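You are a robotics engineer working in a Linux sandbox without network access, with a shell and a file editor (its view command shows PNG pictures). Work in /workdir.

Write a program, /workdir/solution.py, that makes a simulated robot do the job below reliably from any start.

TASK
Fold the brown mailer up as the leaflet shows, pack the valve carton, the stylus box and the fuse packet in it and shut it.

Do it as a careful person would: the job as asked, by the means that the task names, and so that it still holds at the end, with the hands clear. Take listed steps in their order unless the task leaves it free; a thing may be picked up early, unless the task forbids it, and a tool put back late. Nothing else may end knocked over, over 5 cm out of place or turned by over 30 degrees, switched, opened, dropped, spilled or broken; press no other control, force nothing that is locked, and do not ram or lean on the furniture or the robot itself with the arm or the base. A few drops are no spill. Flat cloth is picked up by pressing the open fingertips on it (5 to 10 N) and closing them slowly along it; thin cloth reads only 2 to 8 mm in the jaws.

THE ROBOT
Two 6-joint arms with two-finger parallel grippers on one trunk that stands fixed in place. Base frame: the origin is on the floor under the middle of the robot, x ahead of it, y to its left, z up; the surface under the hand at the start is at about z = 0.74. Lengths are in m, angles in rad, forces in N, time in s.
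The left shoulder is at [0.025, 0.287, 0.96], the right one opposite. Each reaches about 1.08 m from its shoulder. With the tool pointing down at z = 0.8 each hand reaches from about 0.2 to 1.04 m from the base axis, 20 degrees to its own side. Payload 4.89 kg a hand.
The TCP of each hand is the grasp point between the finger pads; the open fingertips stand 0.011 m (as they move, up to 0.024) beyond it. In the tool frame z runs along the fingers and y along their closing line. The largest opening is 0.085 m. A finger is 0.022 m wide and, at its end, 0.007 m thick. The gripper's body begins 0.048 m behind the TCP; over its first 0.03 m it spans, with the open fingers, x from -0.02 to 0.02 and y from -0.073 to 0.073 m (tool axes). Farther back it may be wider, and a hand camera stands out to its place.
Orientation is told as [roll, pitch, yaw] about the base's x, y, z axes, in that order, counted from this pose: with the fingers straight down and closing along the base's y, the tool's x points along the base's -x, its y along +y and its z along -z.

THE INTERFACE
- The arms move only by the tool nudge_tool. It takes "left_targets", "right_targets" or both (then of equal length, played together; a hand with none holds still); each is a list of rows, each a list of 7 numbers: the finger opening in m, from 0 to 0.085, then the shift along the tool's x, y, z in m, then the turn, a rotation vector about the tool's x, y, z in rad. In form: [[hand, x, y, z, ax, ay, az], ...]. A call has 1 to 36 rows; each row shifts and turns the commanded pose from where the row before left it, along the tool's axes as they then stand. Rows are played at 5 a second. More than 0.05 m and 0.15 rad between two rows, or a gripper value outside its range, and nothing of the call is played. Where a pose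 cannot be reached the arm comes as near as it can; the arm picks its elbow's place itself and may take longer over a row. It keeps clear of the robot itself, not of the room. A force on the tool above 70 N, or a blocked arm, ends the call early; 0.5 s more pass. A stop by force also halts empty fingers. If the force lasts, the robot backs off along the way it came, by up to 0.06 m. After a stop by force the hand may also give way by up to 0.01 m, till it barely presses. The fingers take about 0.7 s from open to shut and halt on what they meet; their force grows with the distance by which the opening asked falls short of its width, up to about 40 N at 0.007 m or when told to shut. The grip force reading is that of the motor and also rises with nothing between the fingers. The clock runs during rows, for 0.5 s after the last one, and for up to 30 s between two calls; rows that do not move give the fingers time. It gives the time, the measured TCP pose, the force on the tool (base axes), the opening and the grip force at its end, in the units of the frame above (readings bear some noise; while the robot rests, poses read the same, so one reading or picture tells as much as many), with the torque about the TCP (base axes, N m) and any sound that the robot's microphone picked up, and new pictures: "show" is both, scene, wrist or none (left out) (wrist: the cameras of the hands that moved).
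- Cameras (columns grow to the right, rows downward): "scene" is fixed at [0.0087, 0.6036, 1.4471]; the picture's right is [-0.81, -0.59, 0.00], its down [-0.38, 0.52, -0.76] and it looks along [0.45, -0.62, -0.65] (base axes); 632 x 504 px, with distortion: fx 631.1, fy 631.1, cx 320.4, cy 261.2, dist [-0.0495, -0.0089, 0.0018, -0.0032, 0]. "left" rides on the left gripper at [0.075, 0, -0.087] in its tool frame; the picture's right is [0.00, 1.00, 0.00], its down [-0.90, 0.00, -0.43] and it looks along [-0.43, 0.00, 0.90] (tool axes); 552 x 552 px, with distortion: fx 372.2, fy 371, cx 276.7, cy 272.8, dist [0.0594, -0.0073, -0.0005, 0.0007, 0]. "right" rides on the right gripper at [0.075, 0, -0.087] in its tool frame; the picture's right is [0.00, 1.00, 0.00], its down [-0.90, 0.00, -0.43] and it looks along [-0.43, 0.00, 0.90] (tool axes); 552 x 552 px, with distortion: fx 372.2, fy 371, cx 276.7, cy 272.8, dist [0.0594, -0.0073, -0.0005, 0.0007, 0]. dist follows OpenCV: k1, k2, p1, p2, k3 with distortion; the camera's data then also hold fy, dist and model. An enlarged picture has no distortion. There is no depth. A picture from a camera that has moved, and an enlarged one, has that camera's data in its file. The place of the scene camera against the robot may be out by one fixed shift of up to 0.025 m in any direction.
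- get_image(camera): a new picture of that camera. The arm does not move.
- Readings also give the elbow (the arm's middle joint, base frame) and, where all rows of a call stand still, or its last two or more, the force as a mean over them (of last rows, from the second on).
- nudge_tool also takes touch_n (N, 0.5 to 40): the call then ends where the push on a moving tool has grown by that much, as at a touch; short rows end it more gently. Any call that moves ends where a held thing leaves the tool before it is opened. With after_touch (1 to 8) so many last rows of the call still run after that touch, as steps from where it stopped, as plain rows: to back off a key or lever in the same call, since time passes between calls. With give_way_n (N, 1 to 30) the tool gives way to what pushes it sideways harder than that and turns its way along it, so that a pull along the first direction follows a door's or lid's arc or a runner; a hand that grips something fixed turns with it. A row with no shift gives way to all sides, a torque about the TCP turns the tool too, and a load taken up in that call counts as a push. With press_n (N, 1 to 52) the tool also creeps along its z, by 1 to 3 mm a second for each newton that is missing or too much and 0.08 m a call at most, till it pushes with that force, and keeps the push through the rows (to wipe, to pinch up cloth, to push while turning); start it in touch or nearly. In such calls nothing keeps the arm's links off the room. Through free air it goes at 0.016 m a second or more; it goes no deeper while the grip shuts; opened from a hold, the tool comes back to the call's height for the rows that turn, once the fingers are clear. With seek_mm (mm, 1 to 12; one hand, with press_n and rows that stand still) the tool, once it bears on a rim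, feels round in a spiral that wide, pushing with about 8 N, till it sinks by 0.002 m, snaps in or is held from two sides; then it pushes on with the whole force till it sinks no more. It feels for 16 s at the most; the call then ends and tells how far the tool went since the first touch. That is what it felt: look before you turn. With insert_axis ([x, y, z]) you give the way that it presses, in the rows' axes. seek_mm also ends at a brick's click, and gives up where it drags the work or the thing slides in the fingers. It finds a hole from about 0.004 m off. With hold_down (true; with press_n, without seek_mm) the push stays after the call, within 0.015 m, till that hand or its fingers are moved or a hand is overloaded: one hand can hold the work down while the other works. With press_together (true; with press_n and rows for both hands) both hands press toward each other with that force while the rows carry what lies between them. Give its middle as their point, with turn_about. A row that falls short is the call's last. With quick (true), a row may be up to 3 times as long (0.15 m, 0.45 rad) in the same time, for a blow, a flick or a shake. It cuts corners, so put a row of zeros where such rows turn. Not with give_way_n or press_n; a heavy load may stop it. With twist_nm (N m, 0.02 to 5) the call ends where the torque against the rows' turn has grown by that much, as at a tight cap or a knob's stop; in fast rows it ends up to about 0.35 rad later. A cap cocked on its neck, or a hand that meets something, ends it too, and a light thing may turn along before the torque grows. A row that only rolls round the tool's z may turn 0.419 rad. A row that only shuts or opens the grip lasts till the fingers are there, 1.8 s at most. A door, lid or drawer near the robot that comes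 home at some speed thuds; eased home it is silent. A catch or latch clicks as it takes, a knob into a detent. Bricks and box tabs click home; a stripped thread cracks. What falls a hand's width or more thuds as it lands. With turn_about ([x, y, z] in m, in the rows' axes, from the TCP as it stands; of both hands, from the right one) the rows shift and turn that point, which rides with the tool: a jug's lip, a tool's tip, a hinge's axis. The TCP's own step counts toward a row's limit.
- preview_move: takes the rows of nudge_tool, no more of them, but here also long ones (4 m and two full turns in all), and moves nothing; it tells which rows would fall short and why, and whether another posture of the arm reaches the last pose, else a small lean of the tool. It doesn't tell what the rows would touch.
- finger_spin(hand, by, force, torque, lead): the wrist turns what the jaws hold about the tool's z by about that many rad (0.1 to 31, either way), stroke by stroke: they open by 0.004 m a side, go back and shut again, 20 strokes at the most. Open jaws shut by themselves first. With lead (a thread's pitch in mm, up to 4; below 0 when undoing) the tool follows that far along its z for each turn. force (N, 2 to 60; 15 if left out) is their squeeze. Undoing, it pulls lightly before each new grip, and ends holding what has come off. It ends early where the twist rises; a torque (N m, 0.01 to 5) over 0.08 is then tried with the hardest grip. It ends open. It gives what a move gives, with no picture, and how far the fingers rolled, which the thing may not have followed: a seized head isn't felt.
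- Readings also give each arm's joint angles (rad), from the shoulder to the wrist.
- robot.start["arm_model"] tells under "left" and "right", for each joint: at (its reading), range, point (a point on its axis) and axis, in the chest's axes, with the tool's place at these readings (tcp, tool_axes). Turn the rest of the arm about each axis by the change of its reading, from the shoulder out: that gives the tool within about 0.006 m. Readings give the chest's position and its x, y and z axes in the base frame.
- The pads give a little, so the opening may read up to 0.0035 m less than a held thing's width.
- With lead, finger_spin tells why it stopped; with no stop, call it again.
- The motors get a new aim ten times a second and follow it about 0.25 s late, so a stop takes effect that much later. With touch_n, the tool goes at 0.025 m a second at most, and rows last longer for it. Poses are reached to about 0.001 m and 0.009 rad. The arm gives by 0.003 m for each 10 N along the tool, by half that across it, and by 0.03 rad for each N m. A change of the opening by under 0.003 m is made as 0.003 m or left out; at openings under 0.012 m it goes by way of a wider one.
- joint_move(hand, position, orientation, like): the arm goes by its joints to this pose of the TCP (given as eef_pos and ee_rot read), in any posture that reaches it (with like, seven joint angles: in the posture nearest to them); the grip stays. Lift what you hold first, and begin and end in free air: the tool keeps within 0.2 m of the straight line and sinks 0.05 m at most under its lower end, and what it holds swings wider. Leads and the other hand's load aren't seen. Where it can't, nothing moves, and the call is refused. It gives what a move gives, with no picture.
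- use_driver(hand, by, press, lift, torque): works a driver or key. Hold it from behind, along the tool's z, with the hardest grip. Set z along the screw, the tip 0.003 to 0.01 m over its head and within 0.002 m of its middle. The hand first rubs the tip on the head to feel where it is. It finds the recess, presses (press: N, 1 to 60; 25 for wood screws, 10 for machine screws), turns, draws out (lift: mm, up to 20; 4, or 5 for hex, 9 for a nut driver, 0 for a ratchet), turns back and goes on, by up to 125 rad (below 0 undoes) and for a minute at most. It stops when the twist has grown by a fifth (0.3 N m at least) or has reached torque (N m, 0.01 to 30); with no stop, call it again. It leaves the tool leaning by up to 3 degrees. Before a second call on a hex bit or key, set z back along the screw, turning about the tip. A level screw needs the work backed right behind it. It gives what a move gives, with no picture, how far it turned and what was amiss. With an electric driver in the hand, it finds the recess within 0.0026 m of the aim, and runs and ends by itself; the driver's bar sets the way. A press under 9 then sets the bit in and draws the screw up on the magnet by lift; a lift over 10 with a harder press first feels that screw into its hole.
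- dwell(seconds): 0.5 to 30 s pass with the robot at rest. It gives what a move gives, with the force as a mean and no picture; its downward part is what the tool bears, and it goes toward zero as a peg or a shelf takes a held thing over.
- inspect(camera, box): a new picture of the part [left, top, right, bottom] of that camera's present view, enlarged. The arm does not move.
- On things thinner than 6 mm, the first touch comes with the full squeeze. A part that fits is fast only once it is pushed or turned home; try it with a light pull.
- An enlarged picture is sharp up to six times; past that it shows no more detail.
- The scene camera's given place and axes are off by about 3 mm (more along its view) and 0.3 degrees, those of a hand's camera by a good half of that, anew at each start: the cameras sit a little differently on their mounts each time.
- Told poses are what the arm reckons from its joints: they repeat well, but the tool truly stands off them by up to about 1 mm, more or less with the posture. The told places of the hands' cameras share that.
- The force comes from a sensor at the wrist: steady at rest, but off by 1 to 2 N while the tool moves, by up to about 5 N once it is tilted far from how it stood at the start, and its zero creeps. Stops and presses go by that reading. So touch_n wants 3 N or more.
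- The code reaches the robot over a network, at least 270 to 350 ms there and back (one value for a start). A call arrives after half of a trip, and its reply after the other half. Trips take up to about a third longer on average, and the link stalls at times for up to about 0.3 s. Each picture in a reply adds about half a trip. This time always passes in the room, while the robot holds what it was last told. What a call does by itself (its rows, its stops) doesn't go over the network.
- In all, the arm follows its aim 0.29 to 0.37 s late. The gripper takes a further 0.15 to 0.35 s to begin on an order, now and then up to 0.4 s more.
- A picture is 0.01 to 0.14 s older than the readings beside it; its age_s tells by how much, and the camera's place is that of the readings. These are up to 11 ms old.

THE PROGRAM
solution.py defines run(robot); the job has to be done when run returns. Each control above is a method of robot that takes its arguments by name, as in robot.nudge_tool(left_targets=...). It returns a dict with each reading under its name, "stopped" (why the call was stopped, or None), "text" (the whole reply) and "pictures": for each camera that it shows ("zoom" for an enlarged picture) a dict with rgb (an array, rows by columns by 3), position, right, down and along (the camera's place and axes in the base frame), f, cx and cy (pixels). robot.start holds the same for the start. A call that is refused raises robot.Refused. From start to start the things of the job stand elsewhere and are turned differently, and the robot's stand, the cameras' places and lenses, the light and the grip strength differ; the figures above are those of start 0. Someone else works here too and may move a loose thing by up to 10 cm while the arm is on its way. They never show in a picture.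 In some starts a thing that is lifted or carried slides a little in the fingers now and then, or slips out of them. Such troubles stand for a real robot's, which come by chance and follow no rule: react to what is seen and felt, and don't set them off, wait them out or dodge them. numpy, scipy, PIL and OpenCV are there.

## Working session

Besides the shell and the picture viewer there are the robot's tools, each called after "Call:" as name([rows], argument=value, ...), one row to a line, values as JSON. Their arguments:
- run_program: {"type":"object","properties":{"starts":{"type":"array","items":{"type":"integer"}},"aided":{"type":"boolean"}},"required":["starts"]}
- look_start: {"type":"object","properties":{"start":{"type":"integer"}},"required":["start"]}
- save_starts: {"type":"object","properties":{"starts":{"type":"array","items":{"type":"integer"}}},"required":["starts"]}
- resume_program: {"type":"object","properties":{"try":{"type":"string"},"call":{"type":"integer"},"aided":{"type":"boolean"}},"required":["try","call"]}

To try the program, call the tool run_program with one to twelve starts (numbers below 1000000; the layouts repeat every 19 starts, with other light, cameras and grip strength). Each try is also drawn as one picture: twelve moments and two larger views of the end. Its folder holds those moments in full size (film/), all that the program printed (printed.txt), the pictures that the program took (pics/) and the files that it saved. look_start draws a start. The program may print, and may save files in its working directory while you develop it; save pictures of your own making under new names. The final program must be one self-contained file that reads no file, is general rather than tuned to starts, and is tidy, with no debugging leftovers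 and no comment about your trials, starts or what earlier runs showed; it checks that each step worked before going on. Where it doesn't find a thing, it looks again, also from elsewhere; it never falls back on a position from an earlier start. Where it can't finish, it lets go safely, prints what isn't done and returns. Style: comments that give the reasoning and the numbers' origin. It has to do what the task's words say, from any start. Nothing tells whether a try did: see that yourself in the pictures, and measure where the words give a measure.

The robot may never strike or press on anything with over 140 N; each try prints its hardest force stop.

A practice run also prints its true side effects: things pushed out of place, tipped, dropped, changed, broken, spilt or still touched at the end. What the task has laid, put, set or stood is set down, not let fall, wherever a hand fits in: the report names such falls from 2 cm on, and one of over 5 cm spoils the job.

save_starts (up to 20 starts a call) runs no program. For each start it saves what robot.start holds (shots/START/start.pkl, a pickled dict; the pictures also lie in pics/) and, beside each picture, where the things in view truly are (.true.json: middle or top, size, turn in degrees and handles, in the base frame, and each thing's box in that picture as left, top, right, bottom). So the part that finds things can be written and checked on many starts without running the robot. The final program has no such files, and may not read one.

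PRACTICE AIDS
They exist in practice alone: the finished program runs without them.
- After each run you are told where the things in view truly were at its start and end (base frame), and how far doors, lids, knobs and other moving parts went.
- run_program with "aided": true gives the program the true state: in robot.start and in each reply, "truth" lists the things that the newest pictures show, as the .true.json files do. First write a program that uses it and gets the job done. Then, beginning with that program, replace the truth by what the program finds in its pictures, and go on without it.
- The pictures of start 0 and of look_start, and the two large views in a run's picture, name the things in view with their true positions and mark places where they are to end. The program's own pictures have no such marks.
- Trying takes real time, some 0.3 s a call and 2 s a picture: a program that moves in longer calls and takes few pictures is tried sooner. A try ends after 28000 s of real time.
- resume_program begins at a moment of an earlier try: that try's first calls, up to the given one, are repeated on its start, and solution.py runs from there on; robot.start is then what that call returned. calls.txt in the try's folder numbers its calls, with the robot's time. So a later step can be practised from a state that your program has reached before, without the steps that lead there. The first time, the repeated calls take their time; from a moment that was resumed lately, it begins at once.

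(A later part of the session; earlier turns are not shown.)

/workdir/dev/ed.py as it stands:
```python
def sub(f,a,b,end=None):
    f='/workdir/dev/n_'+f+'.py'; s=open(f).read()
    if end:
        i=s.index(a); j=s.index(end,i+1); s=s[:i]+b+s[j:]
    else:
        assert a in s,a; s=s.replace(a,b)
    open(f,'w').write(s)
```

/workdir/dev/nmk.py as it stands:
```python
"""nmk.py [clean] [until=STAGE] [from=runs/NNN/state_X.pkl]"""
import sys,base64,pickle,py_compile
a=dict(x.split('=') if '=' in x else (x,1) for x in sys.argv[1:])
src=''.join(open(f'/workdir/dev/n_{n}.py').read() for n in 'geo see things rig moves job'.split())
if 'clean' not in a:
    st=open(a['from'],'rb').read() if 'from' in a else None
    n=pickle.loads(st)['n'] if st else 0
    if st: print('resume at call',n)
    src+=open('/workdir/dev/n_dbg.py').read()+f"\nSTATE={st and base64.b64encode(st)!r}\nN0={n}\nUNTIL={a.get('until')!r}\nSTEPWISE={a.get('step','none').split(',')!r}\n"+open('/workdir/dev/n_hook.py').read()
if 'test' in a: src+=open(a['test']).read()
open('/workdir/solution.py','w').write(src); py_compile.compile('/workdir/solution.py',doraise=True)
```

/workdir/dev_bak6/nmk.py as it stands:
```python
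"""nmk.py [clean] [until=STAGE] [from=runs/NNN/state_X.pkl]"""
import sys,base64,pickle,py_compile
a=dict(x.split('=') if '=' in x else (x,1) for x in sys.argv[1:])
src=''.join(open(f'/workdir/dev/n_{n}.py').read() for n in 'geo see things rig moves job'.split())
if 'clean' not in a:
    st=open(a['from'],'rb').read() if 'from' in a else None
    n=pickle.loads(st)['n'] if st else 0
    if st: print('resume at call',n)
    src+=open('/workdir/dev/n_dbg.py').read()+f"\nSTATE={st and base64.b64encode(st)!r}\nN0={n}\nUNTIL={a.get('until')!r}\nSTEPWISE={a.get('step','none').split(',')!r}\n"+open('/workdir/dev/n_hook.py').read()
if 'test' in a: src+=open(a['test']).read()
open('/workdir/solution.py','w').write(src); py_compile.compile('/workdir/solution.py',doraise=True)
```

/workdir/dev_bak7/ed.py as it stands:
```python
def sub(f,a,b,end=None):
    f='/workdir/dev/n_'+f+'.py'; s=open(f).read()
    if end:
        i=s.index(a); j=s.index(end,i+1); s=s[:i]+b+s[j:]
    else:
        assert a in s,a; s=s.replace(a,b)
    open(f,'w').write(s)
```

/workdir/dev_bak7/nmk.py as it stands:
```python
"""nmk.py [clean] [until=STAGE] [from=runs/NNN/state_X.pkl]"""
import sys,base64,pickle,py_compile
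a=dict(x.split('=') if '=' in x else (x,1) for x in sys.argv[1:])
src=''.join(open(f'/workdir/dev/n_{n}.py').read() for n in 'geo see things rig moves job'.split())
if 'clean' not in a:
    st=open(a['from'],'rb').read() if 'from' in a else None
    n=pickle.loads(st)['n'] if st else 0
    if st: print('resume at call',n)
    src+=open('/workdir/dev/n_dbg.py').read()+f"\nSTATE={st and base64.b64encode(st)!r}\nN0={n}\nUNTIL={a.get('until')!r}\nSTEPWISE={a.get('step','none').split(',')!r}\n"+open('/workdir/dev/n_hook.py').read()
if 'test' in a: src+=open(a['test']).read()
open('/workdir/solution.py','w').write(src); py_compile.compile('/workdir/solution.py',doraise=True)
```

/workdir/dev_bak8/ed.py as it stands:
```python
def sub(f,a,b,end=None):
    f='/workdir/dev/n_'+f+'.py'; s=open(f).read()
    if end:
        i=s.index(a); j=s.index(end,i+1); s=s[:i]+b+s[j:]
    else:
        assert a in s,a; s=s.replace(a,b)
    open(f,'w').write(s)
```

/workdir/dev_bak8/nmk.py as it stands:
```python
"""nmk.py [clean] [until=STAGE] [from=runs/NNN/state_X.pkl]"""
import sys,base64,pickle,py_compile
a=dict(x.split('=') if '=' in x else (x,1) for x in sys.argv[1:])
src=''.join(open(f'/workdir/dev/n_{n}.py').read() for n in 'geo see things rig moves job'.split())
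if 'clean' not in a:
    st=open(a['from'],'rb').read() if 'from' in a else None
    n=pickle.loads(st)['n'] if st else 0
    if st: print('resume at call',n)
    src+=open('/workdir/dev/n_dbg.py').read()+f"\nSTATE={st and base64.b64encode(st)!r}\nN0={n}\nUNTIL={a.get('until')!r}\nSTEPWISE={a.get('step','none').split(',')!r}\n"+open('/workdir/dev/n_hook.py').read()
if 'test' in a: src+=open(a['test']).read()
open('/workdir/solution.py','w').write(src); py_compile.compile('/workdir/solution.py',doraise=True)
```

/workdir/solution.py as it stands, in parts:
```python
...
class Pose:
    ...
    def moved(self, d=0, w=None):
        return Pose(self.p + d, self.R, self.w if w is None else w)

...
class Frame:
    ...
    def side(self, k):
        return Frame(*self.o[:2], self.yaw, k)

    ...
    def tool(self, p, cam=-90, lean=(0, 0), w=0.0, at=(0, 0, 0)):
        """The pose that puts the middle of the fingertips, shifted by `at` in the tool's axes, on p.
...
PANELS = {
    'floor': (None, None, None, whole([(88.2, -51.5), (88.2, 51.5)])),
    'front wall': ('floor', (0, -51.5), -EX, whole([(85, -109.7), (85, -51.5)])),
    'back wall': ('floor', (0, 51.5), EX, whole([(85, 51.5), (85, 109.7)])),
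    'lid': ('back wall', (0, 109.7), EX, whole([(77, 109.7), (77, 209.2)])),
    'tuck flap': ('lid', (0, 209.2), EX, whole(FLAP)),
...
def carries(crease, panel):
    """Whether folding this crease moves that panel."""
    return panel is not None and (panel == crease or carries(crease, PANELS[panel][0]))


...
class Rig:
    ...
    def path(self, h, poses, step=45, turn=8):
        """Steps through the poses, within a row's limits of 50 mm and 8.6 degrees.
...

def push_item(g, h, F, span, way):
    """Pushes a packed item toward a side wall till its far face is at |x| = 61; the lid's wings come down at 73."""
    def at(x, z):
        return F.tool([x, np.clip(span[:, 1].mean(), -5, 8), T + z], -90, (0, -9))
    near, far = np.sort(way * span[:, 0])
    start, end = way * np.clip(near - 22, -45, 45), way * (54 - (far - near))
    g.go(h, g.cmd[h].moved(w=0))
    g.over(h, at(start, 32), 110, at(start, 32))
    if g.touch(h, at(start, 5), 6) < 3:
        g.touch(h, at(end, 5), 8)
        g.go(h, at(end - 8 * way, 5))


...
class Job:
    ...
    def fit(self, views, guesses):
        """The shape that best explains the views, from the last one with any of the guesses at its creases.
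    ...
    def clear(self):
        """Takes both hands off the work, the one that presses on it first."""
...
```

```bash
            way = np.array([(*here, F.yaw), (*bend, F.yaw), (*hub, F.yaw), (*hub, F.yaw + turn)])
            way = np.vstack([np.linspace(a, b, 2 + int(np.linalg.norm((b - a) * [1, 1, 2.6]) / 7))
                             for a, b in zip(way, way[1:])])
            frames = [Frame(*(p[:2] - rot(EZ, p[2])[:2, :2] @ HUB), p[2]) for p in way]
            try:
                drag(self.g, frames, corners)
                self.shape.F = frames[-1]
            except Stuck:
                for h in HANDS:
                    self.g.let_go(h)
            self.rest('left')
            self.look(1)
        raise Failed('the mailer cannot be slid into place')

    def free_holder(self):
        if self.holder:
            self.g.let_go(self.holder)
            self.g.go(self.holder, self.g.raised(self.g.cmd[self.holder], 130))
            self.holder = None

    def hold(self, k, place):
        """The far hand holds the mailer down, and the near one has seen that it is still where it was.

        36 N give the friction to stand the 16 N of the hardest sideways push, and keep well below the 70 N stop.
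        """
        g, S, clear = self.g, self.shape.F.side(k), 25 if place == 'rim' else 68
        in_place = np.linalg.norm(g.pose(S.far).p - holding(S, place, 0).p) < 12
        if self.holder == S.far and in_place and g.force(S.far)[2] > 20:
            return
        self.free_holder()
        for _ in range(TRIES):
            if S.inv(g.cmd[S.far].p)[0] > -100:  # it would be in the view
                self.rest(S.far)
            S = self.look(k)
            self.holder = S.far
            try:
                g.over(S.far, holding(S, place, clear + 10), 110)
                S = self.look(k)
                land(g, S.far, lambda z: holding(S, place, z), 0, clear)
                g.hold_down(S.far, 36)
                if np.linalg.norm(self.look(k).o - S.o) < 6:
                    return
            except Stuck:
                pass
            self.free_holder()
        raise Failed('the mailer cannot be held down')

    # ---- folding

    def step(self, k, place, failure, move, guesses, done):
        """Repeats move(S, attempt) with the hand on side k, till a look shows a shape that counts as done."""
        for attempt in range(TRIES):
            self.hold(k, place)
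            S = self.shape.F.side(k)
            try:
                move(S, attempt)
            except Stuck:
                self.g.back_out(S.near)
            self.look(k, guesses, done)
            if done(self.shape):
                return
        raise Failed(failure)

    def fold(self, k, place, crease, move, angles, least):
        """A step that is done once the crease stays folded by more than least; angles span its possible outcomes."""
        self.step(k, place, f'the {crease} does not stay folded past {least} degrees', move,
                  sweep(crease, *angles), lambda shape: shape[crease] > least)

    def roll_in(self, k):
        """Rolls a side over its ears and locks it.

        A locked side stands 61 high under the press; one that rides on its tabs stands higher, and one that has
        missed the ears gives way. The tabs' click proves the lock. Without it, the height has to be exact and the
        picture has to show the wall standing.
        """
        g, heights, clicks = self.g, [np.inf], self.g.clicks
        outer, *_ = wall = [f'{SIDE[k]} {part}' for part in ('outer wall', 'wall top', 'inner wall')]
        self.fold(k, 'floor', outer, lambda S, n: lift_side(g, S), (0, 48), 30)

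        def roll(S, _):
            roll_side(g, S)
            for again in range(TRIES):
                pinch_side(g, S, again)
                heights.append(seat(g, S, 22 + 5 * again))
                if g.clicks > clicks or not 57 < heights[-1] < 70:
                    break

        def locked(shape):
            return 57 < heights[-1] < 64 if g.clicks > clicks else 57 < heights[-1] < 61.5 and shape[outer] > 65
        # The side is locked, or it has sprung back from some point of the roll.
        outcomes = ((90, 93, 86), (40, 0, 0), (45, 50, 50), (45, 20, 70), (60, 60, 70))
        self.step(k, 'floor', f'the {SIDE[k]} side is not locked', roll, [dict(zip(wall, a)) for a in outcomes], locked)
        fixed = dict.fromkeys(wall + [f'{SIDE[k]} back ear', f'{SIDE[k]} front ear'], 90)
        self.shape.angles.update(fixed)
        self.slack = {name: slack for name, slack in self.slack.items() if name not in fixed}

    def flush(self):
        """Whether the mailer stays shut with the hands off.

        From above, no card may stand out of the shut box's outline (a flap that has missed is thousands of mm2).
        From low at the side, no step of light may show where a lid 4 or more degrees ajar would have its edge.
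        """
        self.free_holder()
        self.rest('right')
        S = self.shape.F.side(-1)
        high, = self.snap({S.near: S.gaze((0, 0, 40), -90, (22, 0), 260)})
        low, = self.snap({S.near: S.gaze((0, 0, 40), 0, (50, 0), 260)})
        box = refine([high, low], Shape(self.shape.F, dict.fromkeys(CREASES, 90)), {})
        return (box.quality > 1.7 and standing_out(high, box) < 200
                and max(lid_step(low, box.F.side(-1), lid) for lid in range(60, 87)) < 0.25)

    # ---- the stages

    def prepare(self):
        """Finds everything, clears the items out of the way and slides the blank to where it is folded."""
        views = self.survey(SIZES)
        free, leaflet = map_room(views, self.shape, self.items.values())
        self.edge = GRID[np.argmax((free[:, np.abs(GRID[0, :, 1]) < 200] > 0).mean(1) > 0.5), 0, 0]
        self.wall = GRID[0, np.argmax((free[np.abs(GRID[:, 0, 0] - 600) < 150] > 0).mean(0) > 0.3), 1]
        # The hub goes as far out as the leaflet allows, up to 540, since the arms are cramped nearer than 370.
        # The front wall's edge is 150 before it and needs 35 of table for the fingers. To its right there has to
        # be room for parking.
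        least, y = max(370, self.edge + 185), max(0, self.wall + 390 + WRIST)
        room = [x for x in np.arange(least, max(540, least + 15) + 1, 5)
                if np.all(np.hypot(leaflet[:, 0] - x, leaflet[:, 1] - y) > 250)]
        self.hub = np.array([max(room, default=least), y])
        for k in SIDE:
            self.calibrate(k)
        beyond = max(self.hub[0], self.shape.F.pt([*HUB, 0])[0]) + 285  # the blank's sweep and half an item
        for name, item in sorted(self.items.items(), key=lambda i: -abs(i[1].at[1])):
            if abs(item.at[1] - y) < 375 and item.at[0] < beyond:
                self.park(name, free)
        self.rest('left')
        self.look(1)
        self.slide(self.hub)

    def raise_back(self):
        """Each move leaves the wall high enough for the next; the last holds it for a minute, to set near square."""
        g = self.g
        self.fold(1, 'flat floor', 'back wall', lambda S, n: lift_lid(g, S, self.shape), (0, 48, 8), 22)
        self.fold(1, 'side panel', 'back wall', lambda S, n: swing_lid(g, S, self.shape), (30, 94, 8), 60)
        self.fold(1, 'side panel', 'back wall', lambda S, n: bend_back(g, S, self.shape, 157 + 2 * n, 60), (66, 98, 8), 84)

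    def move_out(self):
        """With its lid up the mailer fits farther out, which the wrists need to reach the front ears."""
        self.free_holder()
        if self.shape.F.o[0] < 450:
            self.slide(np.array([505, self.hub[1]]))

    def raise_front(self):
        g = self.g
        self.fold(1, 'front of floor', 'front wall', lambda S, n: prise_front(g, S, self.shape), (0, 48), 19)
        self.fold(1, 'side panel', 'front wall', lambda S, n: bend_front(g, S, self.shape, 152 + 2 * n, 60, -45),
                  (24, 108), 83)

    def ears(self):
        """An ear that stands at 72 degrees or more is pushed square by the side as it comes up."""
        for k in SIDE:
            for end in ('back', 'front'):
                self.fold(k, 'floor', f'{SIDE[k]} {end} ear',
                          lambda S, n: fold_ear(self.g, S, end, self.shape, 2 + 10 * n), (-15, 120, 15), 72)

    def sides(self):
        """Folding the ears has pulled the walls open a little; below 82 degrees the ears would stand in the way."""
        g = self.g
        self.fold(-1, 'floor', 'back wall', lambda S, n: bend_back(g, S, self.shape, 96 + 3 * n, 10 * n), (74, 90, 8), 82)
        self.fold(-1, 'floor', 'front wall', lambda S, n: bend_front(g, S, self.shape, 96 + 3 * n, 10 * n, 53),
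                  (74, 90, 8), 82)
        for k in (-1, 1):
            self.roll_in(k)
        self.free_holder()
        self.rest('right')
        self.look(-1)

    def fill(self):
        """The knuckles pass the side walls only near the middle, so the first two items are set there and pushed out."""
        for name, x, push in (('valve carton', -27, -1), ('stylus box', 22, 1), ('fuse packet', -6, 0)):
            self.pack(name, x, push)
        if self.shape.F.o[1] < self.hub[1] - 30:  # it was slid toward the room's wall, which the right arm would meet
            self.shift('left', self.shape.F.o[1] - self.hub[1])

    def shut(self):
        """The wings have to stand about square to go down inside the side walls."""
        g = self.g
        self.fold(1, 'rim', 'tuck flap', lambda S, n: fold_flap(g, S, self.shape), (0, 84), 42)
        for k in SIDE:
            self.fold(k, 'rim', SIDE[k] + ' lid wing', lambda S, n: fold_wing(g, S, 4 * n), (-15, 120, 15), 86)
        for _ in range(TRIES):
            self.hold(-1, 'rim')
            S, lid = self.shape.F.side(-1), self.shape['lid']
            try:
                if lid < 62:
                    tuck_flap(g, S, self.shape)
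                else:  # the flap is in, and the lid only needs a longer press
                    g.go(S.near, S.tool([22, -45, 170], 0, w=50))
                    press_lid(g, S, min(lid, 80) - 4, 40)
            except Stuck:
                g.back_out(S.near)
            if self.flush():
                return
            outcomes = ((0, 55), (20, 60), (35, 62), (50, 62), (66, 100), (78, 96))
            self.look(-1, [{'lid': a, 'tuck flap': b} for a, b in outcomes])
        raise Failed('the lid does not stay shut')

    def clear(self):
        """Takes both hands off the work, the one that presses on it first."""
        for h in sorted(HANDS, key=lambda h: h != self.holder):
            try:
                if h == self.holder:
                    self.free_holder()
                self.rest(h)
            except Stuck:
                self.g.let_go(h)


STAGES = {Job.prepare: 'laying the blank out',
          Job.raise_back: 'raising the back wall',
          Job.move_out: 'making room in front of the mailer',
          Job.raise_front: 'raising the front wall',
          Job.ears: 'folding the ears in',
          Job.sides: 'rolling the sides over the ears',
          Job.fill: 'packing the three items',
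          Job.shut: 'shutting the lid'}


def run(robot):
    job, to_do = Job(robot), dict(STAGES)
    try:
        for stage in STAGES:
            stage(job)
            del to_do[stage]
        print('The mailer is folded, packed and shut.')
    except (Failed, Stuck, robot.Refused) as why:
        print(f'Stopped: {why}. Not done: {", ".join(to_do.values())}.')
    job.clear()
E
python - <<'E'
import sys; sys.path.insert(0,'/workdir/dev')
from ed import sub
sub('hook',"stages = list(STAGES)\n","stages = [s.__name__ for s in STAGES]\n")
E
python dev/nmk.py clean; awk 'length>120{print FILENAME": "FNR": "length}' solution.py; wc solution.py; python -m pyflakes solution.py; python -m pycodestyle --max-line-length=120 solution.py | head
```

```text
solution.py: 1124: 121
solution.py: 1125: 123
solution.py: 1515: 123
solution.py: 1539: 122
solution.py: 1549: 121
 1608 11507 78544 solution.py
python3.13: No module named pyflakes
python3.13: No module named pycodestyle
```

```bash
cd /workdir; python - <<'E'
import sys; sys.path.insert(0,'/workdir/dev')
from ed import sub
sub('job',"""        self.slack.update({panel: 12 for guess in guesses for name in guess for panel in PANELS if carries(name, panel)})
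        for point, lean, away in (((30, 10, 50), (22, 0), 320), ((40, 30, 50), (34, 8), 340), ((90, 0, 50), (12, 0), 420)):
""","""        for name in {name for guess in guesses for name in guess}:
            self.slack.update({panel: 12 for panel in PANELS if carries(name, panel)})
        for point, lean, away in (((30, 10, 50), (22, 0), 320), ((40, 30, 50), (34, 8), 340),
                                  ((90, 0, 50), (12, 0), 420)):
""")
sub('job',"157 + 2 * n, 60), (66, 98, 8), 84)","157 + 2 * n, 60),\n                  (66, 98, 8), 84)")
sub('job',"96 + 3 * n, 10 * n), (74, 90, 8), 82)","96 + 3 * n, 10 * n),\n                  (74, 90, 8), 82)")
sub('job',"The knuckles pass the side walls only near the middle, so the first two items are set there and pushed out.","The knuckles fit between the side walls only near the middle, so two items are pushed aside from there.")
E
python dev/nmk.py clean; awk 'length>120{print FILENAME": "FNR": "length}' solution.py
cat > /tmp/eq.py <<'E'
import numpy as np, pickle, cv2
def ns(d):
    N={}; exec(''.join(open(f'/workdir/{d}/n_{n}.py').read() for n in 'geo see things rig moves job dbg'.split()),N); return N
A,B=ns('dev_bak8'),ns('dev')
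def rec(N):
    log=[]
    class G(N['Rig']):
        def __init__(s):
            s.cmd={h:N['BASE'].side(k).tool([300,440,300]) for k,h in N['SIDE'].items()}; s.trail={}
        def play(s,paths,**k):
            for h,p in paths.items():
                log.extend(np.r_[q.p,q.R.ravel(),q.w,len(k)] for q in p); s.cmd[h]=p[-1]
            log.append(np.zeros(14))
        def pose(s,h): return s.cmd[h].moved(N['EZ']*2.5)
        def force(s,h): return np.zeros(3)
        def wait(s,t): log.append(np.full(14,t))
    out={}
    for k in (1,-1):
        S=N['Frame'](480,5,-88,k); sh=lambda **a:N['Shape'](S,{n.replace('_',' '):v for n,v in a.items()})
        up=sh(back_wall=89,front_wall=87,lid=3,tuck_flap=50)
        fr=[N['Frame'](480+i,5-i,50-7*i) for i in range(9)]
        calls={'drag':(fr,{'left':(1,1),'right':(-1,-1)}),'lift_lid':(S,sh()),'lift_lid ':(S,sh(back_wall=12)),'swing_lid':(S,sh(back_wall=27)),'bend_back':(S,up,157,60),
         'prise_front':(S,sh()),'bend_front':(S,sh(front_wall=22),152,60,-45),'fold_ear':(S,'back',up,2),'fold_ear ':(S,'front',up,2),'lift_side':(S,),'roll_side':(S,),'pinch_side':(S,1),'seat':(S,22),
         'rake':(S,40),'push_item':('left',S,np.array([[-40,-30],[-16,40.]]),-1),'shove':('left',S,-50*k),'fold_flap':(S,up),'fold_wing':(S,4),'tuck_flap':(S,up),'press_lid':(S,70,40)}
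        for n,a in calls.items():
            log.clear(); N[n.strip()](G(),*a); out[n,k]=np.array(log)
    return out
a,b=rec(A),rec(B)
print([k for k in a if a[k].shape!=b[k].shape or np.abs(a[k]-b[k]).max()>1e-9], len(a))
print(list(A['PANELS'])==list(B['PANELS']), (A['CARRIES']==B['CARRIES']).all(), np.abs(A['EDGE_AT']-B['EDGE_AT']).max())
for N in (A,B):
    L=N['load']('062_start84'); r=[]
    for e in L[::9]:
        j=N['Job'].__new__(N['Job']); j.shape=N['Shape'](N['Frame'](*e['prior'][0]),e['prior'][1]); j.slack=e['slack']
        vs=e['mk'](); s=j.fit(vs,e['guesses']); r.append(round(s.score,2))
    r.append(round(N['lid_step'](vs[0],s.F,70),4)); print(r)
E
python /tmp/eq.py
```

```text
[] 40
True True 0.0
[np.float64(58.0), np.float64(43.2), np.float64(74.6), np.float64(47.0), np.float64(95.6), np.float64(47.6), np.float64(58.4), np.float32(0.1472)]
[np.float64(58.0), np.float64(43.2), np.float64(74.6), np.float64(47.0), np.float64(95.6), np.float64(47.6), np.float64(58.4), np.float32(0.1472)]
```

```bash
cd /workdir; python dev/nmk.py
```

```text
(no output)
```

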